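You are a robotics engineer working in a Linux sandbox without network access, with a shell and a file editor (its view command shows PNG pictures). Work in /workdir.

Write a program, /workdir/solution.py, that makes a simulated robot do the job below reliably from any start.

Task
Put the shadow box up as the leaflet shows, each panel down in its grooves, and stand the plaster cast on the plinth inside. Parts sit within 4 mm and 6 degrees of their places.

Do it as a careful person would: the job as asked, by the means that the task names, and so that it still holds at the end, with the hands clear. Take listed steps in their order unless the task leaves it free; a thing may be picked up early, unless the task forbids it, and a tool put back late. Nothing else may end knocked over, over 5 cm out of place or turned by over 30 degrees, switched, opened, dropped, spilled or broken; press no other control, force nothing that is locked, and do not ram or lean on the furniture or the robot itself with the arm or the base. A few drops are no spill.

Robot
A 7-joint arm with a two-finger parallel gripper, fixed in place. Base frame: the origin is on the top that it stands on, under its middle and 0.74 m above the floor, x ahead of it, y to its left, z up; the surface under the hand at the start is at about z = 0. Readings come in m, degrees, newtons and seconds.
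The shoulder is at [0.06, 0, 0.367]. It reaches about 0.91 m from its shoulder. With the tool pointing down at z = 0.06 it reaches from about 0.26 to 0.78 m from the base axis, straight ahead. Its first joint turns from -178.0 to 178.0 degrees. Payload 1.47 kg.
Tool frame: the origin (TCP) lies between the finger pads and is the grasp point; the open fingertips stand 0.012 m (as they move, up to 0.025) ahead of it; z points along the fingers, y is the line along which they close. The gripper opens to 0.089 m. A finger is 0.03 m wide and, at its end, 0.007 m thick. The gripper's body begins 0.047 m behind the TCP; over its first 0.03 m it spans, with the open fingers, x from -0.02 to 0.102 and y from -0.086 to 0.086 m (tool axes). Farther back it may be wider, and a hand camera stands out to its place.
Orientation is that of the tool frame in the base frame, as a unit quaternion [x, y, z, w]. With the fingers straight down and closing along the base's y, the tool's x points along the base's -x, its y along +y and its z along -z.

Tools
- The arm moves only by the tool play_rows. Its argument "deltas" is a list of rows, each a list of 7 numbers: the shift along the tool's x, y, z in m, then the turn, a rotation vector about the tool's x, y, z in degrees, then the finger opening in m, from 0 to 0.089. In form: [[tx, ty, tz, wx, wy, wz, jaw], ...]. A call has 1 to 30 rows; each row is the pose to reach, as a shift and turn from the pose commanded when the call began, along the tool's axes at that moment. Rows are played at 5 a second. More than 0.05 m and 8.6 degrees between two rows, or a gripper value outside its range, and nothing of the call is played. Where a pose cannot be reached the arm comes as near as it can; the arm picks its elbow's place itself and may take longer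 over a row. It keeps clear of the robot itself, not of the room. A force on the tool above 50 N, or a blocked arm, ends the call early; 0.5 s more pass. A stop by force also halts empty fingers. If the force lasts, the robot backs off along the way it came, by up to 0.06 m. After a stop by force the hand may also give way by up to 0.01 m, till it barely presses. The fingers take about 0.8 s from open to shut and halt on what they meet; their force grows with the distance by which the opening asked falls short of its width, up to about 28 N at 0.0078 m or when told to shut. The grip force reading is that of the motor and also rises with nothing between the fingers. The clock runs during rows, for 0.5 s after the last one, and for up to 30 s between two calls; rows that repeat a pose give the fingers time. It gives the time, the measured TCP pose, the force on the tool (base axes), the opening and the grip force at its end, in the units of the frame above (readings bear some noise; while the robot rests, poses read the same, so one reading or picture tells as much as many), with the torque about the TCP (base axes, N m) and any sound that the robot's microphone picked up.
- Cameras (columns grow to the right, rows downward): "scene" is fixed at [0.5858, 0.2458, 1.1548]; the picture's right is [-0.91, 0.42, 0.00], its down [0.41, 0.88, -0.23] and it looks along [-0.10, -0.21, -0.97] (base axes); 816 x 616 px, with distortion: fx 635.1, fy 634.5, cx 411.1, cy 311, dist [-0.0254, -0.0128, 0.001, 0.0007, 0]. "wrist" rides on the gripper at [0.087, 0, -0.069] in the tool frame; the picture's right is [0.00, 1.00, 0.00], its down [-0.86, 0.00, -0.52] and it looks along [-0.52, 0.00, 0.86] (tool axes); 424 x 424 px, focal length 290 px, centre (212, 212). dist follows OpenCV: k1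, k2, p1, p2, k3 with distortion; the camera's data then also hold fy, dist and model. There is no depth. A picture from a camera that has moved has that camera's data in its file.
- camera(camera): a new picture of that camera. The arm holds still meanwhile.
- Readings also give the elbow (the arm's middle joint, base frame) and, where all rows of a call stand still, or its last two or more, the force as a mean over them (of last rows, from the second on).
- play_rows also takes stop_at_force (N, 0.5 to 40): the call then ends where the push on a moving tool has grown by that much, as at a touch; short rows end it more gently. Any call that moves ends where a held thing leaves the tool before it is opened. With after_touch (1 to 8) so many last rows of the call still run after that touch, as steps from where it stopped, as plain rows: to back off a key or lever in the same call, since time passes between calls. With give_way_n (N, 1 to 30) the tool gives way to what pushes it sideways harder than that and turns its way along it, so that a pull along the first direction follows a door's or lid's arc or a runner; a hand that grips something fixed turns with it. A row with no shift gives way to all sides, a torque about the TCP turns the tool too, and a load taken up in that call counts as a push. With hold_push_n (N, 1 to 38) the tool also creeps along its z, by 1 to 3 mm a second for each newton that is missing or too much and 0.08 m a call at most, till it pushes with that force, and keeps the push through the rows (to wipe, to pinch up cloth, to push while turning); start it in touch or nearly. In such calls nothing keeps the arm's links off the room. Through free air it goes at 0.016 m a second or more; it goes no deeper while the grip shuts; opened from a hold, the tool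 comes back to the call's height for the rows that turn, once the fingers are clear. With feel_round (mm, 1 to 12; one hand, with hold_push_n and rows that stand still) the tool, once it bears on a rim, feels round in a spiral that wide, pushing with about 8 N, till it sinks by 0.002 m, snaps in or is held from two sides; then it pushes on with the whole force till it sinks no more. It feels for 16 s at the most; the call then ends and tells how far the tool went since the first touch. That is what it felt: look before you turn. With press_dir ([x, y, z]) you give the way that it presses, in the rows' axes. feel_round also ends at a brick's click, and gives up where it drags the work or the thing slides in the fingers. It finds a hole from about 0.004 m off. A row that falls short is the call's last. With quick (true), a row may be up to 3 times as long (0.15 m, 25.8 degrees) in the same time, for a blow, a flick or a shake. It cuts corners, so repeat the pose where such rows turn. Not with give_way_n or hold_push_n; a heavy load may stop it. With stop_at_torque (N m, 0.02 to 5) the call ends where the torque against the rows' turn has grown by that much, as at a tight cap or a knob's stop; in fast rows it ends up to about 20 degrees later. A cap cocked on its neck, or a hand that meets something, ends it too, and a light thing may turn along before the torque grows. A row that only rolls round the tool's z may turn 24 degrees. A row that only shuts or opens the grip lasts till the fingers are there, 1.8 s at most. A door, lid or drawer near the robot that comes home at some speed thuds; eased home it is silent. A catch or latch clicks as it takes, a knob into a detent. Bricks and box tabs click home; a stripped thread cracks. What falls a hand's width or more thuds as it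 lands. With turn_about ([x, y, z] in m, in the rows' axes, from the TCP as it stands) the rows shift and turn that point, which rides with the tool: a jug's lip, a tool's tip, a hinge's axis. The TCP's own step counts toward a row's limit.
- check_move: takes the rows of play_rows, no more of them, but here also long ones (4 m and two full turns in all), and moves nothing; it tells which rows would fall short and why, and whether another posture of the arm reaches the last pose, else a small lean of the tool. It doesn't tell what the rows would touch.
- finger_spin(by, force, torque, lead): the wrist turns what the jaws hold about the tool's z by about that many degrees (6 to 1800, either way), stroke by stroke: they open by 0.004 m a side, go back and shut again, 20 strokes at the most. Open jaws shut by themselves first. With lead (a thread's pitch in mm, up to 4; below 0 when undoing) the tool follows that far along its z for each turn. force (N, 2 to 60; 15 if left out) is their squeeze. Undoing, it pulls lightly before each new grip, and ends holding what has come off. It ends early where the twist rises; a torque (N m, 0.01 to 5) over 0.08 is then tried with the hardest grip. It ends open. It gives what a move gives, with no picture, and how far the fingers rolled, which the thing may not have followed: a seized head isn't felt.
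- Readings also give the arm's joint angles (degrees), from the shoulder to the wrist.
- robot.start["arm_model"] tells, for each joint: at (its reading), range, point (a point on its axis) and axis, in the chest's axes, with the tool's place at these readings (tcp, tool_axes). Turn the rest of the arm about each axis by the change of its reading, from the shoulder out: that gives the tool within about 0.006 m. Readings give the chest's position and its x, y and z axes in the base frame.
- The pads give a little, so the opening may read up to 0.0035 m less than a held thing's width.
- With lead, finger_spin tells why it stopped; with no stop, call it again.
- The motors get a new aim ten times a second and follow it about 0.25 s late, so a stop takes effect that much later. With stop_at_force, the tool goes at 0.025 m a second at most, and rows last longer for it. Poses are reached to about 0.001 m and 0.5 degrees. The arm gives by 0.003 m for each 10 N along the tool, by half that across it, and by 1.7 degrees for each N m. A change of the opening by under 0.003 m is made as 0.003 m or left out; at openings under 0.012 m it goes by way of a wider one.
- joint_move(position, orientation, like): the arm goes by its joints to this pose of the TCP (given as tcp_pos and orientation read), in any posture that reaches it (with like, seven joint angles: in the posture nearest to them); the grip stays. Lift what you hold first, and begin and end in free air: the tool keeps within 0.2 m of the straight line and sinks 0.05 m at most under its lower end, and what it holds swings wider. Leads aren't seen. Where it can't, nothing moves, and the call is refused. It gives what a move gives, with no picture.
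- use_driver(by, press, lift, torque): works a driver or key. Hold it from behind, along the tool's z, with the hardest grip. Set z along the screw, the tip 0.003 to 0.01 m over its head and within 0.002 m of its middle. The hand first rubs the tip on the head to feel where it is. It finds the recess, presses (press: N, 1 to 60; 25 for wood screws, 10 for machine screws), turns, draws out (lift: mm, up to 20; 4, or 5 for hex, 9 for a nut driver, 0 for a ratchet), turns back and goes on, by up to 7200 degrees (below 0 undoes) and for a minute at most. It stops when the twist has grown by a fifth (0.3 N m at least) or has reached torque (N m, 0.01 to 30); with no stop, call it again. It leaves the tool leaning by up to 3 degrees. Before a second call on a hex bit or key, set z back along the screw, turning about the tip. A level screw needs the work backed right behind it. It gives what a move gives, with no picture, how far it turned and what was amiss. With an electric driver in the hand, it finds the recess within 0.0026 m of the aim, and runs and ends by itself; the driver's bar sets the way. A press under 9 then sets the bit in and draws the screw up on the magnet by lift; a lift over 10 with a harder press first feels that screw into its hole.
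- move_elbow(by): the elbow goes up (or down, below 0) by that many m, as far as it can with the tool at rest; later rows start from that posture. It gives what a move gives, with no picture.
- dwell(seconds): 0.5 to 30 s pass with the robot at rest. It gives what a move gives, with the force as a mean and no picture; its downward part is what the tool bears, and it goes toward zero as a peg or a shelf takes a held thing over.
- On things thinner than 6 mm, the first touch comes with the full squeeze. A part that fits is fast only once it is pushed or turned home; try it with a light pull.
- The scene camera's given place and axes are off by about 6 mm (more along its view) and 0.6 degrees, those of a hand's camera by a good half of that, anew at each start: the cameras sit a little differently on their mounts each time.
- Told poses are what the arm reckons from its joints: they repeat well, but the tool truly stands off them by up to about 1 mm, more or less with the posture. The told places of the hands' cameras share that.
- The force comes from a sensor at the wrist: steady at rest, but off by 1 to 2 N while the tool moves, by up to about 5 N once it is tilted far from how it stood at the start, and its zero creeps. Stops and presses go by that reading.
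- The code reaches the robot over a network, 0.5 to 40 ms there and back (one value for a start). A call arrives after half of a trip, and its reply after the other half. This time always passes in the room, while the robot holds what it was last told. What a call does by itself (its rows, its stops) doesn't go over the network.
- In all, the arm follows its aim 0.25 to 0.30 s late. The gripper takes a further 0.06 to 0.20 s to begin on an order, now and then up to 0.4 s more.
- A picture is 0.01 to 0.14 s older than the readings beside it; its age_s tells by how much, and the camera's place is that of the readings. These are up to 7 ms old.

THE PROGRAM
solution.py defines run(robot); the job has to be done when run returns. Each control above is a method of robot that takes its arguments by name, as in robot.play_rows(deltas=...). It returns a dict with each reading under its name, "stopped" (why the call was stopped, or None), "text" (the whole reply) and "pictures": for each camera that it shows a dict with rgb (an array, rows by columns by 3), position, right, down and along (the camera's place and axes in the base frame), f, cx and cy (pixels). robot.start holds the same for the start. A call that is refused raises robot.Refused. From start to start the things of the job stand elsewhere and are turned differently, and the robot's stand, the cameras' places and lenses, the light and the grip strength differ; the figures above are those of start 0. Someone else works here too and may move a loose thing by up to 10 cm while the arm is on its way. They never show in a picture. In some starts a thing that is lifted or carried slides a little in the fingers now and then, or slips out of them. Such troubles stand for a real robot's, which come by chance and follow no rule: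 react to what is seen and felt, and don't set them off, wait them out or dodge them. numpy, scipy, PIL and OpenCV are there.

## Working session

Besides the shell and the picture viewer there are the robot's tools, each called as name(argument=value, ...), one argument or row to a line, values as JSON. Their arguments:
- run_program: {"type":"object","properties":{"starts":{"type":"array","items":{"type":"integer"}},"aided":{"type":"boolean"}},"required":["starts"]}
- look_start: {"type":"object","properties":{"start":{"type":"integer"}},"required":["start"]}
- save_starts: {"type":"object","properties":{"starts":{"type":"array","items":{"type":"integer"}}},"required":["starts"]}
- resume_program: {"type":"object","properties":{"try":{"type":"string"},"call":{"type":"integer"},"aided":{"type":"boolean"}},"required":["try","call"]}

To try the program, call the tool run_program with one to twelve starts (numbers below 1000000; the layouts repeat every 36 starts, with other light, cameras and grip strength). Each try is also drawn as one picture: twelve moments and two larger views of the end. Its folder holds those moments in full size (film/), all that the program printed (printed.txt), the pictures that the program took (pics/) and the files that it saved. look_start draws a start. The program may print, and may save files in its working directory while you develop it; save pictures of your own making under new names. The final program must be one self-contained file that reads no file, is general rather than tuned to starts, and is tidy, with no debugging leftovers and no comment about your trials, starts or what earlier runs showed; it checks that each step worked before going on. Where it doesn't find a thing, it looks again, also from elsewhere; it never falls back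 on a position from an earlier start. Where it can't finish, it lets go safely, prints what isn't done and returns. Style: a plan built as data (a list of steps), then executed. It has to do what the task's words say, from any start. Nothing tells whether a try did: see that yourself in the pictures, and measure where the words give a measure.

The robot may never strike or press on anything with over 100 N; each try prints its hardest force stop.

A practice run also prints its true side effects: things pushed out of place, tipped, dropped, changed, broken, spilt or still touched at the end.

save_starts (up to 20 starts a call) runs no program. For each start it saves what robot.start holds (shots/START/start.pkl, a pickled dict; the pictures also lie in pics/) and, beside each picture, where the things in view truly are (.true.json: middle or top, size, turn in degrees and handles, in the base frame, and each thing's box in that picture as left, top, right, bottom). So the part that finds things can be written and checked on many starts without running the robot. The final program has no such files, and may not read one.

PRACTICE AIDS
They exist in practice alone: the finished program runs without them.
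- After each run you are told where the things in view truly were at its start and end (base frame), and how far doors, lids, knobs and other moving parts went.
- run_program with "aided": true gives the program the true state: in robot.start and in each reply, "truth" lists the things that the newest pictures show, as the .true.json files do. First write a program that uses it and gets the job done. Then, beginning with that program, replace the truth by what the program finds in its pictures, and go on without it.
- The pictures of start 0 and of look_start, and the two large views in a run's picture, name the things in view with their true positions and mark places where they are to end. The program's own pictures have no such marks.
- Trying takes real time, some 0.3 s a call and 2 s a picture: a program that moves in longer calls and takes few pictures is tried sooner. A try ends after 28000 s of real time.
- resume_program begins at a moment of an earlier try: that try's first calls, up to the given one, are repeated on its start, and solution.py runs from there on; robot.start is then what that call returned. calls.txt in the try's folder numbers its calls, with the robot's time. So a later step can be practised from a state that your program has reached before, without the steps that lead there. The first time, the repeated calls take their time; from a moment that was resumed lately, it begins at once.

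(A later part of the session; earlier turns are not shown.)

```bash
cd /workdir; cat src/0*.py src/1*.py src/2*.py
```

```text
import functools
import itertools

import cv2
import numpy as np
from scipy.ndimage import gaussian_filter1d, maximum_filter1d
from scipy.spatial import ConvexHull, cKDTree
from scipy.spatial.transform import Rotation

MM = 0.001
DEG = np.pi / 180
UP = np.array([0.0, 0.0, 1.0])


# ---------------------------------------------------------------- poses (4 x 4 matrices)

def pose(place=(0, 0, 0), axes=np.eye(3)):
    result = np.eye(4)
    result[:3, :3] = axes
    result[:3, 3] = place
    return result


def shift(x=0.0, y=0.0, z=0.0):
    return pose((x, y, z))


def turn(axis, degrees):
    return pose(axes=Rotation.from_euler(axis, degrees, degrees=True).as_matrix())


def twist(step):
    """The pose for a shift and a rotation vector."""
    return pose(step[:3], cv2.Rodrigues(np.array(step[3:6], float))[0])


def untwist(frame):
    return np.r_[frame[:3, 3], Rotation.from_matrix(frame[:3, :3]).as_rotvec()]


def inv(frame):
    return pose(-frame[:3, :3].T @ frame[:3, 3], frame[:3, :3].T)


def apply(frame, points):
    return np.asarray(points) @ frame[:3, :3].T + frame[:3, 3]


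def unit(vectors):
    return vectors / (np.linalg.norm(vectors, axis=-1, keepdims=True) + 1e-12)


def heading(vector):
    return np.degrees(np.arctan2(vector[1], vector[0]))


def wrap(degrees):
    return (degrees + 180) % 360 - 180


def tilt(frame):
    return np.degrees(np.arccos(np.clip(frame[2, 2], -1, 1)))


def upright(place, yaw=0.0):
    return pose(place) @ turn("z", yaw)


def hand_pose(place, yaw, lean=0.0):
    """Fingers down, the camera's side towards yaw; a lean raises that side."""
    return upright(place, yaw) @ turn("x", 180) @ turn("y", lean)


def spread(shifts, turns):
    """How far a pose may be off: three shifts in mm and three turns in degrees."""
    return np.r_[np.multiply(shifts, MM), np.multiply(turns, DEG)]


def apart(first, second, millimetres, degrees):
    """How far two poses differ, in units of this shift and this turn."""
    return np.linalg.norm(untwist(inv(first) @ second) / spread((millimetres,) * 3, (degrees,) * 3))


# ---------------------------------------------------------------- shapes (given in mm, kept in m)

class Shape:
    """A solid of boxes and at most one turned body, with the edges that a camera can see on it."""

    def __init__(self):
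        self.boxes = []
        self.profile = self.contour = self.sheet = None
        self.points = np.zeros((0, 3))
        self.tangents = np.zeros((0, 3))
        self.edge_ids = np.zeros(0, int)

    def _add_edge(self, points, tangents):
        self.edge_ids = np.r_[self.edge_ids, np.full(len(points), len(self.points))]
        self.points = np.r_[self.points, points * MM]
        self.tangents = np.r_[self.tangents, np.broadcast_to(unit(tangents), points.shape)]

    def line(self, a, b):
        a, b = np.array(a, float), np.array(b, float)
        length = np.linalg.norm(b - a)
        count = max(2, int(length / np.clip(length / 12, 0.8, 2.5)))
        margin = min(1.2 / length, 0.35)
        self._add_edge(a + np.linspace(margin, 1 - margin, count)[:, None] * (b - a), b - a)
        return self

    def loop(self, corners, z):
        for a, b in zip(corners, corners[1:] + corners[:1]):
            self.line((*a, z), (*b, z))
        return self

    def ring(self, x, y, z, radius):
        angle = np.linspace(0, 2 * np.pi, max(20, int(radius * 3)), endpoint=False)
        cos, sin = np.cos(angle), np.sin(angle)
        self._add_edge(np.c_[x + radius * cos, y + radius * sin, z + 0 * cos], np.c_[-sin, cos, 0 * cos])
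        return self

    def box(self, xs, ys, zs):
        self.boxes.append(np.sort([xs, ys, zs]).T * MM)
        return self

    def prism(self, corners, low, high):
        xs, ys = np.array(corners).T
        for corner in corners:
            self.line((*corner, low), (*corner, high))
        return self.loop(corners, low).loop(corners, high).box((min(xs), max(xs)), (min(ys), max(ys)), (low, high))

    def taper(self, wide, base, narrow, end):
        """A tapered end on a thin sheet, from the wide outline at one height to the narrow one at another."""
        self.sheet = True
        for a, b in zip(wide, narrow):
            self.line((*a, base), (*b, end))
        xs, ys = np.array(narrow).T
        return self.loop(narrow, end).box((min(xs), max(xs)), (min(ys), max(ys)), (base, end))

    def turned(self, profile):
        """A body of revolution from (height, radius) pairs, bottom first."""
        self.profile = np.array(profile, float) * MM
        slopes = np.diff(self.profile[:, 1]) / np.diff(self.profile[:, 0])
        heights = np.arange(self.profile[0, 0] + MM, self.profile[-1, 0] - MM / 2, MM)
        self.contour = [(z, slopes[np.searchsorted(self.profile[:, 0], z) - 1]) for z in heights]
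        for z, below, above in zip(self.profile[1:, 0], slopes, slopes[1:]):
            self.contour += [(z, slope) for slope in np.arange(above, below, 0.03)]
        return self

    def radius(self, z):
        return np.interp(z, *self.profile.T, left=-1, right=-1)

    def edges(self, eye):
        """Points, directions and numbers of all edges, with the outline that is seen from eye."""
        if self.profile is None:
            return self.points, self.tangents, self.edge_ids
        z, slope = np.transpose(self.contour)
        radius = self.radius(z)
        cos = (radius + slope * (eye[2] - z)) / (np.hypot(eye[0], eye[1]) + 1e-9)
        z, radius, slope, cos = (np.tile(v[abs(cos) < 0.98], 2) for v in (z, radius, slope, cos))
        side = np.repeat([1, -1], len(z) // 2)
        angle = np.arctan2(eye[1], eye[0]) + side * np.arccos(cos)
        points = np.c_[radius * np.cos(angle), radius * np.sin(angle), z]
        tangents = unit(np.cross(np.c_[np.cos(angle), np.sin(angle), -slope], eye - points))
        return np.r_[self.points, points], np.r_[self.tangents, tangents], np.r_[self.edge_ids, side - 2]

    def entry(self, eye, rays, grow=0.0):
        """After how many of their lengths the rays from eye meet one of the boxes."""
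        steps = 1 / np.where(abs(rays) < 1e-9, 1e-9, rays).T
        nearest = np.full(len(rays), np.inf)
        for low, high in self.boxes:
            a, b = (low - grow - eye)[:, None] * steps, (high + grow - eye)[:, None] * steps
            enter, leave = np.minimum(a, b).max(0), np.maximum(a, b).min(0)
            nearest = np.where((enter < leave) & (leave > 0), np.minimum(nearest, enter), nearest)
        return nearest

    def hides(self, eye, points, grow=-0.1 * MM):
        """Which of the points lie behind this solid, seen from eye."""
        rays = points - eye
        hidden = self.entry(eye, rays, grow) < 1
        if self.profile is not None:
            way = unit(-rays)
            nearest = ((self.profile[:, 0].mean() * UP - points) * way).sum(1)
            reach = np.maximum(nearest[:, None] + np.arange(-50, 50, 1.5) * MM, 0)
            path = points[:, None] + reach[..., None] * way[:, None]
            inside = np.hypot(path[..., 0], path[..., 1]) < self.radius(path[..., 2]) + 3 * min(grow, 0) + max(grow, 0)
            inside &= (path[..., 2] > self.profile[0, 0] - grow) & (path[..., 2] < self.profile[-1, 0] + grow)
            hidden |= inside.any(1)
        return hidden

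    def distance(self, points):
        """How far each point lies outside this solid (below 0: inside)."""
        gaps = [np.maximum(low - points, points - high) for low, high in self.boxes]
        if self.profile is not None:
            (low, _), (high, _), z = self.profile[0], self.profile[-1], points[:, 2]
            gaps.append(np.c_[np.hypot(*points[:, :2].T) - np.interp(z, *self.profile.T), np.maximum(low - z, z - high)])
        return np.min([np.linalg.norm(np.maximum(gap, 0), axis=1) + np.minimum(gap.max(1), 0) for gap in gaps], 0)

    def bounds(self):
        corners = [corner for box in self.boxes for corner in box]
        if self.profile is not None:
            corners += [(side * radius, side * radius, z) for z, radius in self.profile for side in (1, -1)]
        return np.min(corners, 0), np.max(corners, 0)

    def corners(self):
        return np.array([corner for box in self.boxes for corner in itertools.product(*box.T)])

    def creases(self):
        """Pieces of the main body's convex edges: their middles, their runs and the normals on either side."""
        if self.profile is None:
            low, high = self.bounds() if self.sheet else self.boxes[0]
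            corners = ((high[0], high[1]), (low[0], high[1]), (low[0], low[1]), (high[0], low[1]))
            levels = np.array([[(*corner, z) for corner in corners] for z in (low[2], high[2])])
        else:
            angles = np.arange(0, 360, 24) * DEG
            levels = np.array([np.c_[r * np.cos(angles), r * np.sin(angles), z + 0 * angles] for z, r in self.profile])
        around, upward = np.roll(levels, -1, 1) - levels, np.diff(levels, axis=0)
        faces = unit(np.cross(around[:-1], upward))
        cap = np.broadcast_to(UP, faces[:1].shape)
        capped = np.r_[-cap, faces, cap]
        edges = np.r_[np.stack([levels, around, capped[1:], capped[:-1]], 2),
                      np.stack([levels[:-1], upward, np.roll(faces, 1, 1), faces], 2)].reshape(-1, 4, 3)
        piece = max(0.016, np.linalg.norm(edges[:, 1], axis=1).max() / 7)
        pieces = []
        for start, run, first, second in edges:
            count = int(np.ceil(np.linalg.norm(run) / piece))
            if np.cross(first, second) @ run > 0:
                pieces += [(start + (i + 0.5) / count * run, run / count, first, second) for i in range(count)]
        return np.array(pieces, np.float32).transpose(1, 0, 2)

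    def skin(self):
        """Points all over the surface."""
        parts = []
        for low, high in self.boxes:
            step = max(5 * MM, (high - low).max() / 35)
            ticks = [np.linspace(a, b, int((b - a) / step) + 2) for a, b in zip(low, high)]
            grid = np.stack(np.meshgrid(*ticks), -1).reshape(-1, 3)
            parts.append(grid[((grid == low) | (grid == high)).any(1)])
        if self.profile is not None:
            z, angle = np.meshgrid(np.linspace(*self.profile[[0, -1], 0], 16), np.arange(0, 360, 15) * DEG)
            parts.append(np.stack([self.radius(z) * np.cos(angle), self.radius(z) * np.sin(angle), z], -1).reshape(-1, 3))
        return np.concatenate(parts)


def rectangle(length, width, x=0.0, y=0.0):
    return [(x + i * length / 2, y + j * width / 2) for i, j in ((1, 1), (-1, 1), (-1, -1), (1, -1))]


def fingertip(opening):
    """How far the fingertips stand ahead of the TCP."""
    return np.interp(opening, [0.0, 0.025, 0.05, 0.07, 0.089], [0.025, 0.0248, 0.0228, 0.019, 0.012])


@functools.lru_cache(200)
def hand_shape(opening):
    """Fingers, linkage, body, camera and wrist, in the tool's frame."""
    half, tip = opening / MM / 2, fingertip(opening) / MM
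    link = np.interp(half, [2, 12.5, 25, 44.5], [56, 65, 75, 87])
    hand = Shape()
    for side in (1, -1):
        hand.box((-16, 16), (side * half, side * (half + 7)), (tip - 42, tip))
        hand.box((-10, 10), (side * half, side * (half + 13)), (tip - 44, tip - 9))
        hand.box((-16, 16), (side * (half + 3), side * (half + 20)), (tip - 75, tip - 42))
        hand.box((-16, 16), (side * (half + 3), side * (half + link + 20) / 2), (tip - 75, tip - 51))
        hand.box((-16, 16), (side * 20, side * link), (-100, tip - 59))
    hand.box((-26, 26), (-55, 55), (-85, -47)).box((-33, 33), (-55, 55), (-125, -85))
    hand.box((-45, 45), (-58, 58), (-260, -125)).box((-59, -30), (-22, 22), (-128, -82))
    return hand.box((76, 115), (-18, 18), (-108, -64)).box((30, 80), (-8, 8), (-132, -92))


# ---------------------------------------------------------------- the kit

SOCKET_X, SOCKET_Y = 110, 72
FLOOR_TOP, BOARD_TOP = 18 * MM, 6 * MM
POST_LENGTH, TENON, PIN = 150, 14, 20
PANEL_HEIGHT = 149
PIVOT_Y = -12


def floor_shape():
    """Origin in the middle of the top face; the front is towards -y."""
    shape = Shape().prism(rectangle(256, 180), -18, 0).ring(0, PIVOT_Y, 9, 2.9)
    for x, y in rectangle(2 * SOCKET_X, 2 * SOCKET_Y):
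        shape.loop(rectangle(15, 15, x, y), 0)
    return shape


def post_shape(corner):
    """Origin at the foot of the pin; one groove faces -y and a corner post's second one +x."""
    w, g, d = 11.9, 2.75, 6
    outline = [(w, w), (-w, w), (-w, -w), (-g, -w), (-g, -d), (g, -d), (g, -w), (w, -w)]
    if corner:
        outline += [(w, -g), (d, -g), (d, g), (w, g)]
    shape = Shape().prism(outline, -POST_LENGTH, 0).ring(0, 0, PIN, 1.9)
    return shape.box((-2.5, 2.5), (-2.5, 2.5), (0, PIN - 0.5)).prism(rectangle(14, 14), -POST_LENGTH - TENON, -POST_LENGTH)


def panel_shape(length):
    """Origin in the middle of the top edge."""
    wide, narrow = rectangle(length, 4), rectangle(length - 6, 2.6)
    shape = Shape().prism(wide, 4 - PANEL_HEIGHT, -4)
    return shape.taper(wide, -4, narrow, 0).taper(wide, 4 - PANEL_HEIGHT, narrow, -PANEL_HEIGHT)


def plate_shape(length, width, thickness, hole_x, hole_y):
    """Origin in the middle of the top face."""
    shape = Shape().prism(rectangle(length, width), -thickness, 0)
    return shape.ring(hole_x, hole_y, 0, 3.6).ring(-hole_x, hole_y, 0, 3.6)


def plinth_shape():
    """Origin in the middle of the top."""
    return Shape().turned([(-21.4, 29), (-1, 29)]).ring(0, 0, -1, 29).ring(0, 0, -21.2, 29).ring(0, 0, 0, 16.6)


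def cast_shape():
    """Origin in the middle of the mouth."""
    profile = [(0, 16), (7.3, 16), (14.5, 6.6), (19.4, 14), (23.6, 17.5), (25.6, 19), (41.2, 22.9), (53, 22.15), (59, 19.1),
               (68.2, 10.9), (75.8, 10), (88, 15), (91, 15)]
    shape = Shape().turned([(z - 91, radius) for z, radius in profile])
    return shape.ring(0, 0, 0, 15).ring(0, 0, 0, 10.9).ring(0, 0, -83.7, 16).ring(0, 0, -91, 16)


class Kind:
    """A sort of thing: how it looks, how it may stand or lie, how it is held and how it goes into its place.

    colour gives the ranges of redness, blueness and lightness against the room's grey.
    rests are the ways in which it is laid out and falls those in which it may land, each as
    (height of its lowest point in mm, range of yaws, turn about its x, turn about its y).
    twins are the turns about its z that leave its outline the same, and turns those that leave it wholly the same.
    entry is how far it travels from first meeting its seat till it is home; gap is the fingers' room beside it."""

    def __init__(self, name, shape, colour=(), rests=(), falls=(), twins=(0,), turns=(0,), holds=(), entry=0, gap=8):
        self.name, self.shape, self.colour = name, shape, np.array(colour)
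        self.holds, self.entry, self.gap = sorted(holds, key=lambda hold: hold.cost), entry * MM, gap * MM
        self.twins, self.turns = ([turn("z", degrees) for degrees in spins] for spins in (twins, turns))
        self.skin, self.creases = shape.skin(), shape.creases()
        outline = self.creases[0].astype(float)
        self.middle = (outline.min(0) + outline.max(0)) / 2
        self.core = self.middle + 0.6 * (outline[np.linspace(0, len(outline) - 1, 12).astype(int)] - self.middle)
        self.rests, self.falls = ([self._lying(*way) for way in ways] for ways in (rests, falls))

    def _lying(self, base, yaws, about_x=0, about_y=0):
        frame = turn("x", about_x) @ turn("y", about_y) @ pose(-self.middle)
        return shift(z=base * MM - apply(frame, self.skin)[:, 2].min()) @ frame, yaws


class Hold:
    """A way to hold a part: the tool's pose on it, the width between the pads and how little it is liked.

    clear is how far the hand draws back till the fingers are clear of the part. With a hold that isn't direct,
    the part has to be put down and taken anew before it can go into its place."""

    def __init__(self, on_part, width, cost, clear=40, direct=True):
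        self.on_part = self.way_in = self.raised = on_part
        self.width = self.span = width * MM
        self.cost, self.clear, self.direct = cost, max(clear, 40) * MM, direct


def holds(width, depth, yaws, leans=(0,), asides=(0,), backs=(0,), cost=0.0, direct=True):
    """Holds with the TCP depth mm under the part's origin, aside mm towards the camera and back mm less deep."""
    return [Hold(turn("z", yaw) @ hand_pose((aside * MM, 0, -depth * MM), 0, lean) @ shift(z=-back * MM), width,
                 cost + abs(lean) / 30 + (lean < 0) * 0.5 + abs(back - backs[0]) / 4 + abs(aside - asides[0]) / 25,
                 min(depth - back + 32, 65), direct)
            for yaw in yaws for lean in leans for aside in asides for back in backs]


def edge_holds(edge, length, height, cost):
    """Holds on one edge of a fallen panel. Where the hand can't lie in the panel's plane, it comes in tipped
    about the edge, with one finger under it, and then raises the panel about its far edge."""
    found = []
    for yaw, aside, lean, depth, tipped in itertools.product(ENDS, np.linspace(-1, 1, 7) * (length / 2 - 18), (0, 30, -30, 55, -55),
                                                             (20, 5, -5, -13), (0, 20, -20, 33, -33, 45, -45)):
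        on_edge = turn("z", yaw) @ hand_pose((aside * MM, 0, -depth * MM), 0, lean)
        covered = depth + 25 * np.cos(lean * DEG) + 16 * abs(np.sin(lean * DEG))
        hold = Hold(edge @ on_edge, 4, cost + abs(aside) / 80 + abs(lean) / 30 + (20 - depth) ** 2 / 300 + abs(tipped) / 20, 65, False)
        across = covered * np.tan(tipped * DEG) * MM
        hold.span += abs(across)
        hold.way_in = edge @ turn("x", tipped) @ shift(y=-across / 2) @ on_edge
        hold.raised = edge @ shift(z=-height * MM) @ turn("x", tipped) @ shift(z=height * MM) @ on_edge
        found.append(hold)
    return found


ROUND, SQUARE, ENDS = range(0, 360, 15), range(0, 360, 90), (0, 180)
LEANS = range(12, 90, 10)
LIGHT_WOOD = (0.12, 0.4), (-0.45, -0.15), (-0.8, 0.5)
DARK_WOOD = (0.1, 0.5), (-0.35, -0.03), (-1.9, -0.5)
WHITE = (-0.06, 0.2), (-0.08, 0.06), (-1.1, 1.0)


def post_kind(name, corner, colour):
    ways = holds(24, 20, SQUARE, (0, 12, 22, 30)) + holds(24, 30, SQUARE, (45, -45, 60, -60), backs=(16, 20, 24, 28), cost=3)
    ways += [hold for depth in (80, 50, 110) for hold in holds(24, depth, SQUARE, (90, -90), backs=(15, 19), cost=9, direct=False)]
    return Kind(name, post_shape(corner), colour, [(7, 90)], [(0, 180, 90), (6, 180, 90), (18, 180, 90)] + [(4, 360, lean) for lean in LEANS],
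                twins=SQUARE, entry=TENON, holds=ways)


def side_edge(length, side):
    """The frame of a panel's upright edge, set like the panel's own frame on its top edge."""
    return shift(side * length / 2 * MM, 0, -PANEL_HEIGHT / 2 * MM) @ turn("y", side * 90)


def panel_kind(name, length, colour):
    falls = [(2, 180, 90), (18, 180, 90), (24, 180)] + [(4, 360, lean, side) for lean in LEANS for side in (0, 90)]
    ways = holds(4, 30, ENDS, asides=length / 2 - np.array([55, 40, 25])) + edge_holds(np.eye(4), length, PANEL_HEIGHT, 9)
    ways += [hold for side in (1, -1) for hold in edge_holds(side_edge(length, side), PANEL_HEIGHT, length, 10)]
    return Kind(name, panel_shape(length), colour, [(8, 180)], falls, turns=ENDS, entry=POST_LENGTH, gap=12, holds=ways)


def plate_falls():
    return [(2, 180), (18, 180), (176, 180), (4, 180, 90)] + [(6, 360, 0, lean) for lean in LEANS]


STAND = Kind("robot's stand", Shape().box((-145, 142), (-125, 215), (0, 75)).box((-60, 60), (-60, 60), (0, 400)))
RACK = Kind("rack", Shape().box((-118, 118), (-16, 16), (6, 21)))
HOLDER = Kind("holder", Shape().box((-8, 8), (-13, 13), (6, 28)))
BOARD = Kind("parts board", Shape().box((-130, 130), (-155, 155), (0, 6)), ((-0.6, -0.12), (0.1, 0.5), (-2.0, 0.5)))
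LEAFLET = Kind("leaflet", Shape().prism(rectangle(420, 2), -297, 0), ((-0.08, 0.05), (-0.08, 0.06), (0.05, 1.0)),
               [(5, 360, 30)])
FLOOR = Kind("stage floor", floor_shape(), ((-0.05, 0.03), (0.035, 0.14), (-0.7, 0.05)), [(0, 180)], twins=ENDS)
CORNER_POST = post_kind("corner post", True, DARK_WOOD)
END_POST = post_kind("end post", False, LIGHT_WOOD)
PLINTH = Kind("plinth", plinth_shape(), ((0.08, 0.45), (-0.3, 0.0), (-1.5, -0.15)), [(4, 1)], [(22, 1), (4, 180, 90)],
              turns=ROUND, entry=9, holds=holds(58, -2, ROUND, backs=(0, 3)) + holds(58, 11, ROUND, (15, 30, 45), backs=(15, 19), cost=1))
CAST = Kind("cast", cast_shape(), WHITE, [(5, 1), (2, 360, 90)], [(18, 1), (36, 1), (18, 360, 90)], turns=ROUND, entry=6,
            holds=holds(45.5, 38, ROUND) + holds(30, 3, ROUND, cost=2)
            + holds(45, 45, ENDS, (40, 50, 60, -30, -40, -50), backs=(0, 5, 10, 14))
            + holds(45, 45, ENDS, (90, -90), backs=(5, 10), cost=9, direct=False))
BACK_PANEL = panel_kind("back panel", 206, ((-0.14, 0.06), (-0.14, 0.1), (-3.0, -0.95)))
RED_PANEL = panel_kind("red panel", 130, ((0.4, 1.5), (-0.25, 0.25), (-3.0, 0.0)))
WHITE_PANEL = panel_kind("white panel", 130, WHITE)
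RAIL = Kind("tie rail", plate_shape(168, 24, 10, SOCKET_Y, 0), ((0.12, 0.35), (-0.4, -0.15), (-0.4, 0.6)),
            [(4, 180)], plate_falls(), turns=ENDS, entry=PIN, gap=6,
            holds=holds(24, -17, ENDS, asides=(0, 15, -15, 30, -30, 45, -45, 60, -60), backs=(0, 2, 4)))
ROOF = Kind("roof shade", plate_shape(244, 56, 6, SOCKET_X, 16), ((-0.05, 0.03), (0.02, 0.1), (-1.2, -0.35)),
            [(14, 180)], plate_falls(), twins=ENDS, entry=PIN - 10,
            holds=holds(56, -11, ENDS, asides=(25, 0), backs=(0, 3, 6, 8)))
PANELS = RED_PANEL, BACK_PANEL, WHITE_PANEL
POSTS = END_POST, CORNER_POST
KIT = [*PANELS, END_POST, END_POST, CORNER_POST, CORNER_POST, ROOF, RAIL, RAIL, PLINTH, CAST]


class Step:
    """One part to be fitted; its place is given in the floor's frame, in mm and degrees."""

    def __init__(self, name, kind, x, y, z, yaw):
        self.name, self.kind, self.place = name, kind, upright(np.array([x, y, z]) * MM, yaw)


PLAN = [
    Step("back left post", CORNER_POST, -SOCKET_X, SOCKET_Y, POST_LENGTH, 0),
    Step("back right post", CORNER_POST, SOCKET_X, SOCKET_Y, POST_LENGTH, -90),
    Step("front left post", END_POST, -SOCKET_X, -SOCKET_Y, POST_LENGTH, 180),
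    Step("front right post", END_POST, SOCKET_X, -SOCKET_Y, POST_LENGTH, 180),
    Step("plinth", PLINTH, 0, PIVOT_Y, 22, 0),
    Step("plaster cast", CAST, 0, PIVOT_Y, 22 - 6 + 91, 0),
    Step("back panel", BACK_PANEL, 0, SOCKET_Y, PANEL_HEIGHT, 0),
    Step("red panel", RED_PANEL, -SOCKET_X, 0, PANEL_HEIGHT, 90),
    Step("white panel", WHITE_PANEL, SOCKET_X, 0, PANEL_HEIGHT, 90),
    Step("left tie rail", RAIL, -SOCKET_X, 0, POST_LENGTH + 10, 90),
    Step("right tie rail", RAIL, SOCKET_X, 0, POST_LENGTH + 10, 90),
    Step("roof shade", ROOF, 0, SOCKET_Y - 16, POST_LENGTH + 16, 0),
]

cat: 'src/0*.py': No such file or directory
```

```bash
cd /workdir; cat src/30*.py src/35*.py
```

```text
# ---------------------------------------------------------------- pictures and edge fitting

MOUNT = pose((0.0866, 0, -0.0694), [[0, -0.85599, -0.51699], [1, 0, 0], [0, -0.51699, 0.85599]])
GAMMA = 2.2


class View:
    """A picture of the wrist camera. mount_error is shared by all views and found by calibration."""

    def __init__(self, picture, opening, mount_error):
        axes = Rotation.from_matrix(np.c_[picture["right"], picture["down"], picture["along"]]).as_matrix()
        self.told = pose(picture["position"], axes)
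        self.tool = self.told @ inv(MOUNT)
        self.mount_error = mount_error
        self.opening = opening
        self.focal = picture["f"]
        self.centre = np.array([picture["cx"], picture["cy"]]) - 0.5
        self.image = cv2.GaussianBlur(np.asarray(picture["rgb"], np.float32), (0, 0), 0.6)
        self.light = cv2.GaussianBlur((np.asarray(picture["rgb"], np.float32) / 255) ** GAMMA, (0, 0), 0.6)
        self.size = np.array(self.image.shape[1::-1])
        self.hand = hand_shape(round(opening, 3))

    @property
    def camera(self):
        return self.told @ self.mount_error

    def project(self, points):
        local = apply(inv(self.camera), points)
        return self.focal * local[..., :2] / np.maximum(local[..., 2:], 1e-4) + self.centre

    def in_frame(self, pixels, margin=3):
        return ((pixels > margin) & (pixels < self.size - 1 - margin)).all(-1)

    def hidden(self, points, solids, grow):
        eye = self.camera[:3, 3]
        hidden = np.zeros(len(points), bool)
        for shape, frame in solids:
            back = inv(frame)
            hidden |= shape.hides(apply(back, eye), apply(back, points), grow)
        return hidden


def sample(image, pixels, outside=0):
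    pixels = pixels.astype(np.float32)
    return cv2.remap(image, pixels[..., 0], pixels[..., 1], cv2.INTER_LINEAR, borderValue=(outside,) * 4)


class Edges:
    """The edges of a shape that one view should show, and the picture's own edges across each of them."""

    STEP = 0.5

    def __init__(self, view, shape, frame, others, reach):
        self.view = view
        eye = apply(inv(frame), view.camera[:3, 3])
        local, tangents, ids = shape.edges(eye)
        points = apply(frame, local)
        pixels = view.project(points)
        along = view.project(points + 0.1 * MM * tangents @ frame[:3, :3].T) - pixels
        keep = view.in_frame(pixels) & ~shape.hides(eye, local)
        keep &= np.linalg.norm(along, axis=1) > 0.01
        outermost = shape.sheet and self._outermost(pixels, view.in_frame(pixels, -1500))
        keep[keep] = self._lone(pixels[keep], unit(along[keep]), ids[keep]) | (outermost[keep] if shape.sheet else False)
        keep[keep] = ~view.hidden(points[keep], others, 1.0 * MM)
        keep[keep] = ~view.hidden(points[keep], [(finger_shape(view.opening), view.tool)], 0.0)
        self.points, self.pixels = points[keep], pixels[keep]
        along = unit(along[keep])
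        self.normals = along[:, ::-1] * [1, -1]
        self.offsets = np.arange(-reach, reach + self.STEP / 2, self.STEP)
        if not keep.any():
            self.weights, self.strength, self.peaks = np.zeros(0), *np.zeros((2, 0, len(self.offsets)))
            return
        crowd = cKDTree(self.pixels).query_ball_point(self.pixels, 2.0, return_length=True)
        self.weights = 1.0 / crowd
        across = self.pixels[:, None] + self.offsets[:, None] * self.normals[:, None]
        light = np.mean([sample(view.light, np.clip(across + k * along[:, None], 0, view.size - 1)) for k in (-1, 0, 1)], 0)
        slope = np.linalg.norm(gaussian_filter1d(light, 1.2, axis=1, order=1, mode="nearest"), axis=2) / self.STEP
        left, right = np.roll(slope, 1, 1), np.roll(slope, -1, 1)
        is_peak = (slope > left) & (slope >= right)
        is_peak[:, [0, -1]] = False
        contrast = slope * 255 / GAMMA * (light.mean(2) + 1e-3) ** (1 / GAMMA - 1)
        self.strength = np.where(is_peak & (contrast > 1.2), contrast ** 2 / (contrast ** 2 + 3.0 ** 2), 0)
        self.peaks = self.offsets + self.STEP * (left - right) / (2 * np.minimum(left - 2 * slope + right, -1e-9))

    @staticmethod
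    def _lone(pixels, along, ids):
        """Edges that run close beside another blur into it and can't be measured."""
        lone = np.ones(len(pixels), bool)
        if len(pixels):
            i, j = cKDTree(pixels).query_pairs(4.5, output_type="ndarray").T
            gap = abs(((pixels[i] - pixels[j]) * along[i][:, ::-1] * [1, -1]).sum(1))
            close = (ids[i] != ids[j]) & (abs((along[i] * along[j]).sum(1)) > 0.9) & (gap > 0.7) & (gap < 2.8)
            lone[i[close]] = lone[j[close]] = False
        return lone

    @staticmethod
    def _outermost(pixels, valid):
        if valid.sum() < 4:
            return valid
        sides = ConvexHull(pixels[valid], qhull_options="QJ").equations
        return (pixels @ sides[:, :2].T + sides[:, 2]).max(1) > -0.5

    def linearise(self, move, axes):
        """Where the edges lie across their lines after a move, and how that changes with the pose and the mount."""
        camera = self.view.camera
        points = apply(move, self.points)
        seen = apply(inv(camera), points)
        offset = ((self.view.project(points) - self.pixels) * self.normals).sum(1)
        slope = np.c_[self.normals, -(self.normals * seen[:, :2]).sum(1) / seen[:, 2]] * self.view.focal / seen[:, 2:]
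        in_axes = slope @ camera[:3, :3].T @ axes[:3, :3]
        return offset, np.c_[in_axes, np.cross(apply(inv(axes), points), in_axes), -slope, -np.cross(seen, slope)]

    def match(self, offset, width):
        """The picture's edge nearest to each of the shape's, and how much it counts."""
        merit = self.strength * np.exp(-0.5 * np.minimum((self.peaks - offset[:, None]) / width, 9) ** 2)
        rows, best = np.arange(len(merit)), merit.argmax(1)
        return np.where(merit[rows, best] > 0, self.peaks[rows, best], offset), merit[rows, best]

    def merit_table(self, width):
        kernel = np.exp(-0.5 * ((self.offsets[:, None] - self.offsets) / width) ** 2).astype(np.float32)
        table = (self.strength.astype(np.float32)[:, :, None] * kernel).max(1)
        table[:, [0, -1]] = 0
        return table * self.weights[:, None]


def finger_shape(opening):
    """What the fingers hide from the wrist camera, with a margin on all but the pads' faces."""
    half, tip = opening / MM / 2, fingertip(opening) / MM
    fingers = Shape()
    for side in (1, -1):
        fingers.box((-18, 18), (side * (half - 1), side * (half + 10)), (tip - 45, tip + 2))
        fingers.box((-18, 18), (side * half, side * (half + 16)), (tip - 60, tip - 7))
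        fingers.box((-18, 18), (side * half, side * (half + 30)), (tip - 70, tip - 40))
    return fingers


class Fit:
    """The outcome of a fit: the move that it asks, the first solid's new pose, and how much edge was sought and met."""

    def __init__(self, move, frame, sought, met):
        self.move, self.pose = twist(untwist(move)), twist(untwist(move @ frame))
        self.sought, self.share, self.score = sought, met / max(sought, 1e-9), met - 0.4 * sought


def find_edges(views, solids, move, others, reach):
    moved = [(shape, move @ frame) for shape, frame in solids]
    return [Edges(view, *solid, [*others, *moved[:i], *moved[i + 1:]], reach)
            for view in views for i, solid in enumerate(moved)]


def search(views, solids, leeway, others, axes):
    """The move within leeway with which most of the solids' edges meet edges of the pictures."""
    still = np.eye(4)
    slopes = np.concatenate([edges.linearise(still, axes)[1][:, :6] for edges in find_edges(views, solids, still, others, 1)])
    if len(slopes) < 8:
        return still
    reach = float(np.clip(np.round(2.5 * np.percentile(np.linalg.norm(slopes * leeway, axis=1), 80)), 4, 40))
    found = find_edges(views, solids, still, others, reach)
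    stride = slice(None, None, max(1, len(slopes) // 350))
    slopes = slopes[stride].astype(np.float32)
    random = np.random.default_rng(0)
    steps = random.normal(size=(5000, 6)) * leeway
    steps[0] = 0
    for width in np.geomspace(max(reach / 8, 1.0), 0.8, 5):
        table = np.concatenate([edges.merit_table(width) for edges in found])[stride]
        columns = np.rint((steps.astype(np.float32) @ slopes.T + reach) / Edges.STEP).astype(np.int32)
        merit = table[np.arange(len(table)), np.clip(columns, 0, table.shape[1] - 1)].sum(1)
        merit -= 0.005 * merit.max() * ((steps / leeway) ** 2).sum(1)
        best = steps[np.argsort(-merit)[:40]]
        jitter = np.linalg.inv(slopes.T @ slopes / len(slopes) * (2.5 / width) ** 2 + np.diag(9 / leeway ** 2))
        steps = np.r_[best, np.repeat(best, 40, 0) + random.normal(size=(1600, 6)) @ np.linalg.cholesky(jitter).T]
    return axes @ twist(best[0]) @ inv(axes)


def fit(views, solids, leeway, others=(), axes=None, mount_leeway=None, widths=(1.5, 0.9, 0.6), wide=True):
    """Moves solids, (shape, pose) pairs, as one onto the edges in the views.

    leeway is given along axes (else the first solid's own); others are solids that may hide them."""
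    axes = solids[0][1] if axes is None else axes
    move = search(views, solids, leeway, others, axes) if wide else np.eye(4)
    priors = leeway if mount_leeway is None else np.r_[leeway, mount_leeway]
    sought = met = 0.0
    for width in widths:
        found, since = find_edges(views, solids, move, others, max(4.0, round(3 * width))), inv(move)
        weights = np.concatenate([edges.weights for edges in found])
        if len(weights) < 8:
            break
        found = [edges for edges in found if len(edges.weights)]
        for _ in range(4):
            offsets, slopes = zip(*(edges.linearise(move @ since, axes) for edges in found))
            peaks, merits = zip(*(edges.match(offset, width) for edges, offset in zip(found, offsets)))
            misses, merit = np.concatenate(peaks) - np.concatenate(offsets), np.concatenate(merits)
            slopes = np.concatenate(slopes)[:, :len(priors)]
            weighted = slopes * (weights * merit / 0.7 ** 2)[:, None]
            so_far = np.r_[untwist(inv(axes) @ move @ axes), untwist(views[0].mount_error)][:len(priors)]
            step = np.linalg.solve(weighted.T @ slopes + np.diag(priors ** -2.0), weighted.T @ misses - so_far / priors ** 2)
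            move = axes @ twist(step) @ inv(axes) @ move
            if mount_leeway is not None:
                views[0].mount_error[:] = views[0].mount_error @ twist(step[6:])
        sought, met = weights.sum(), (weights * merit).sum()
    return Fit(move, solids[0][1], sought, met)


def gradient(image, blur):
    """The slopes across and down a picture, in the colour that changes most."""
    smooth = cv2.GaussianBlur(image, (0, 0), blur)
    slopes = np.stack([cv2.Sobel(smooth, cv2.CV_32F, *order, scale=1 / 8) for order in ((1, 0), (0, 1))])
    return np.take_along_axis(slopes, (slopes ** 2).sum(0).argmax(2)[None, ..., None], 3)[..., 0]


def edge_distances(view):
    """For each of eight directions, how far each half pixel lies from a sharp edge that runs that way."""
    image = cv2.resize(view.image, None, fx=2, fy=2, interpolation=cv2.INTER_CUBIC)
    across, down = gradient(image, 1.2)
    edges = cv2.Canny(np.int16(200 * across), np.int16(200 * down), 100, 150, L2gradient=True) > 0
    edges &= np.hypot(across, down) > np.hypot(*gradient(image, 5)) + 0.4
    angle = np.arctan2(across, -down)
    return np.array([cv2.distanceTransform(np.uint8(~edges | (abs(np.sin(angle - k * np.pi / 8)) > 0.36)), cv2.DIST_L2, 3) / 2
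                     for k in range(8)])


def slides(view, shape, frame, leeway):
    """The likeliest poses of a held solid, which may have slid far between the pads."""
    distances, fingers = edge_distances(view), Scan(view, 0).depth
    eye, in_hand = apply(inv(frame), view.camera[:3, 3]), inv(view.tool) @ frame
    points, tangents, _ = shape.edges(eye)
    shown = ~shape.hides(eye, points)
    points, runs = apply(in_hand, points[shown]), 0.1 * MM * tangents[shown] @ in_hand[:3, :3].T
    pixels = view.project(apply(view.tool, points))
    spaced = np.unique(np.rint(pixels / 3), axis=0, return_index=True)[1]
    spaced = spaced[::len(spaced) // 300 + 1]
    runs /= np.linalg.norm(view.project(apply(view.tool, points + runs)) - pixels, axis=1, keepdims=True) + 0.02
    points, runs = points[spaced].T.astype(np.float32), runs[spaced].T.astype(np.float32)
    camera, limit = inv(view.camera) @ view.tool, 2 * view.size[0] - 3
    random = np.random.default_rng(0)
    steps = random.normal(size=(16000, 6)) * leeway
    steps[:, [0, 2]] = random.uniform(-1, 1, (len(steps), 2)) * leeway[[0, 2]]
    for width, keep in ((4, 300), (3, 150), (2, 80), (1.3, 50), (1, 30), (0.8, 30)):
        axes = (camera[:3, :3] @ Rotation.from_rotvec(steps[:, 3:]).as_matrix()).astype(np.float32)
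        seen, moved = axes @ points + apply(camera, steps[:, :3]).astype(np.float32)[..., None], axes @ runs
        depth = np.maximum(seen[:, 2], 0.01)
        rays = seen[:, :2].swapaxes(0, 1) / depth
        across, down = view.focal * (moved[:, :2].swapaxes(0, 1) - rays * moved[:, 2]) / depth
        x, y = np.clip(2 * (view.focal * rays + np.float32(view.centre)[:, None, None]) + 1, 0, limit).astype(np.int32)
        visible = (np.minimum(x, y) > 0) & (np.maximum(x, y) < limit) & (depth < fingers[y // 6, x // 6])
        way = np.rint(np.arctan2(down, across) * (8 / np.pi)).astype(np.int32) % 8
        gains = np.exp(-0.5 * (distances[way, y, x] / width) ** 2) - 0.4
        best = steps[np.argsort(-(visible * gains * np.hypot(across, down)).sum(1))[:4000]]
        cells = np.rint(best[:, [0, 2]] / 0.008).astype(int) @ [100, 1]
        rank = np.tril(cells[:, None] == cells, -1).sum(1)
        leaders, best = best[rank == 0], best[rank < keep // 8][:keep]
        jitter = np.minimum(leeway, spread((0.5, 0.15, 0.7), (0.1, 0.35, 0.15)) * width)
        steps = np.repeat(best, 3000 // keep, 0)
        steps = np.r_[best, steps + random.normal(size=steps.shape) * jitter]
        steps = steps[(abs(steps) < leeway)[:, [0, 2]].all(1)]
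    return [view.tool @ twist(step) @ in_hand for step in leaders[:6]]


# ---------------------------------------------------------------- finding things

DIRECTIONS = 16


def tint(image):
    """Redness, blueness and lightness of each pixel."""
    red, green, blue = np.log(cv2.GaussianBlur(image, (0, 0), 0.7) + 6).transpose(2, 0, 1)
    return np.dstack([red - green, blue - green, (red + green + blue) / 3])


class Scan:
    """A view made ready for searching: its colours, its edges by direction and the depth of what is known."""

    def __init__(self, view, grey):
        self.view, self.tint = view, tint(view.image) - grey
        across, down = gradient(view.image, 0.7)
        steep, angle = (across ** 2 + down ** 2) ** 2, np.arctan2(down, across)
        self.contrast = [steep / (steep + 3.5 ** 4) * np.cos(angle - np.float32(2 * np.pi * k / DIRECTIONS)) ** 8
                         for k in range(DIRECTIONS // 2)]
        columns, rows = np.meshgrid(*(np.arange(1, size, 3) for size in view.size))
        self.rays = np.dstack([(np.dstack([columns, rows]) - view.centre) / view.focal, np.ones(rows.shape)])
        self.depth = np.full(rows.shape, np.inf, np.float32)
        self.cover(STAND.shape, np.eye(4), 6 * MM)
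        self.off_robot = cv2.resize(np.isinf(self.depth).astype(np.float32), tuple(view.size))
        self.cover(finger_shape(view.opening), view.tool, 2 * MM)
        self.cover(view.hand, view.tool, 0.0)

    def cover(self, shape, frame, grow=1.5 * MM):
        camera = inv(frame) @ self.view.camera
        depth = shape.entry(camera[:3, 3], self.rays.reshape(-1, 3) @ camera[:3, :3].T, grow)
        self.depth = np.minimum(self.depth, np.where(depth > 0, depth, np.inf).reshape(self.depth.shape))

    def prepare(self, kind):
        """Marks the edges that have the kind's colour on their inner side."""
        low, high = kind.colour.T.astype(np.float32)
        beyond = np.maximum(low - self.tint, self.tint - high) / np.float32([0.04, 0.04, 0.2])
        self.colour = np.clip(1 - beyond.max(2), 0, 1) * self.off_robot
        self.outlines = []
        for k in range(DIRECTIONS):
            way = np.array([np.cos(2 * np.pi * k / DIRECTIONS), np.sin(2 * np.pi * k / DIRECTIONS)])
            inner = [cv2.warpAffine(self.colour, np.c_[np.eye(2), way * reach], tuple(self.view.size)) for reach in (1, 3)]
            self.outlines.append(self.contrast[k % (DIRECTIONS // 2)] * np.maximum(*inner))

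    def widen(self, metres, distance):
        """Lets edges count from about this far off."""
        radius = int(np.clip(round(metres * self.view.focal / distance), 1, 10))
        disc = cv2.getStructuringElement(cv2.MORPH_ELLIPSE, (2 * radius + 1,) * 2)
        self.maps = np.array([cv2.GaussianBlur(cv2.dilate(outline, disc), (0, 0), radius / 2) for outline in self.outlines])

    def pixels(self, points):
        """Row and column of points given in the camera's frame, and whether nothing known hides them."""
        pixels = self.view.focal * points[:, :2] / np.maximum(points[:, 2:], 0.01) + (self.view.centre + 0.5).astype(np.float32)
        columns, rows = np.clip(pixels, 0, self.view.size - 2).astype(np.int32).T
        inside = (columns > 0) & (rows > 0) & (columns < self.view.size[0] - 2) & (rows < self.view.size[1] - 2)
        return rows, columns, inside & (points[:, 2] < self.depth[rows // 3, columns // 3])

    def coloured(self, points):
        """1 where points have the colour looked for, -1 where they haven't, 0 where they are hidden."""
        rows, columns, seen = self.pixels(apply(inv(self.view.camera), points))
        return seen * (2 * cv2.dilate(self.colour, np.ones((5, 5)))[rows, columns] - 1)

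    def merit(self, kind, frames):
        """For each pose, the share of the kind's outline that is seen, less a part of that which is missing."""
        middles, runs, firsts, seconds = kind.creases
        seen = (inv(self.view.camera) @ frames).astype(np.float32)
        axes, places = seen[:, :3, :3], seen[:, :3, 3]
        eyes = -np.einsum("nji,nj->ni", axes, places)
        facing = eyes @ firsts.T > (middles * firsts).sum(1)
        which, piece = np.nonzero(facing != (eyes @ seconds.T > (middles * seconds).sum(1)))
        points, runs = ((axes.reshape(-1, 3) @ local.T).reshape(len(axes), 3, -1)[which, :, piece] for local in (middles, runs))
        points += places[which]
        outward = np.cross(points, runs)[:, :2] * np.where(facing[which, piece], 1, -1).astype(np.float32)[:, None]
        lengths = np.hypot(*outward.T) / np.maximum(points[:, 2], 0.01) ** 2
        direction = np.rint(np.arctan2(outward[:, 1], outward[:, 0]) * (DIRECTIONS / 2 / np.pi)).astype(np.int32) % DIRECTIONS
        rows, columns, visible = self.pixels(points)
        gains = lengths * visible * (self.maps[direction, rows, columns] - 0.25)
        return np.bincount(which, gains, len(frames)) / (np.bincount(which, lengths, len(frames)) + 1e-9)


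class Finder:
    """Searches a set of views for things, taking account of what the known ones hide."""

    def __init__(self, views, grey, solids):
        self.views, self.scans, self.solids = views, [Scan(view, grey) for view in views], []
        self.random = np.random.default_rng(0)
        for solid in solids:
            self.add(solid)

    def add(self, solid):
        self.solids.append(solid)
        for scan in self.scans:
            scan.cover(*solid)

    def merits(self, kind, frames, blur):
        total = np.zeros(len(frames))
        middles = frames[:, :3] @ np.r_[kind.middle, 1]
        for scan in self.scans:
            near = np.nonzero(scan.view.in_frame(scan.view.project(middles), -60))[0]
            if len(near):
                scan.widen(blur, np.median(np.linalg.norm(middles[near] - scan.view.camera[:3, 3], axis=1)))
                for chunk in np.array_split(near, len(near) // 8000 + 1):
                    total[chunk] += np.maximum(scan.merit(kind, frames[chunk]), -0.1)
        return total

    def guesses(self, kind, rests, spots):
        """Poses at the spots where the thing's middle would have its colour."""
        found = []
        for lying, yaws in rests:
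            places = np.c_[spots, np.full(len(spots), apply(lying, kind.middle)[2])]
            votes = np.array([scan.coloured(places) for scan in self.scans])
            places = spots[np.maximum(votes, 0).sum(0) + 0.4 * np.minimum(votes, 0).sum(0) > 0.3]
            for yaw in range(0, yaws, 9):
                frames = np.repeat([turn("z", yaw) @ lying], len(places), 0)
                frames[:, :2, 3] += places
                found.append(frames)
        return np.concatenate(found)

    def jitter(self, kind, frames, count, leeway):
        steps = self.random.normal(size=(len(frames) * count, 6)) * leeway
        steps[::count] = 0
        frames = np.repeat(frames, count, 0)
        middles = frames[:, :3] @ np.r_[kind.middle, 1]
        frames[:, :3, :3] = Rotation.from_rotvec(steps[:, 3:]).as_matrix() @ frames[:, :3, :3]
        frames[:, :3, 3] = middles + steps[:, :3] - frames[:, :3, :3] @ kind.middle
        return frames

    def free(self, kind, frames):
        """Which poses keep the thing out of the table and out of the known things."""
        points = (frames[:, None, :3] @ np.c_[kind.core, np.ones(len(kind.core))][..., None])[..., 0]
        inside = points[..., 2] < -2 * MM
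        for shape, frame in self.solids:
            inside |= shape.distance(apply(inv(frame), points.reshape(-1, 3))).reshape(inside.shape) < 1.5 * MM
        return inside.mean(1) < 0.2

    def locate(self, kind, rests, spots, slack=0.6):
        """The likeliest pose of a thing of this kind, and its merit; slack widens the heights and tilts tried."""
        for scan in self.scans:
            scan.prepare(kind)
        frames = self.guesses(kind, rests, spots)
        leeway = spread((4, 4, 1.5 * slack), (1.5 * slack, 1.5 * slack, 4))
        for blur, keep, count, scale in ((7, 800, 16, 1), (4, 100, 60, 0.7), (2.5, 30, 100, 0.4), (1.5, 12, 100, 0.2), (1.5, 4, 1, 0)):
            merits = self.merits(kind, frames, blur * MM)
            best = np.argsort(-merits)[:3000]
            best = best[self.free(kind, frames[best])]
            if not len(best):
                return None, 0.0
            cells = np.rint(frames[best, :2] @ np.r_[kind.middle, 1] / 0.02).astype(int) @ [1000, 1]
            best = best[np.tril(cells[:, None] == cells, -1).sum(1) < keep // 4][:keep]
            frames = self.jitter(kind, frames[best], count, leeway * scale)
        return frames[0], merits[best[0]]


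def spots_near(centre, radius):
    """A grid of places on the table, within the arm's reach."""
    ticks = np.arange(-radius, radius, 0.01)
    spots = np.stack(np.meshgrid(ticks, ticks), -1).reshape(-1, 2)
    spots = spots[np.hypot(*spots.T) < radius] + centre[:2]
    return spots[np.hypot(*spots.T) < 0.92]
```

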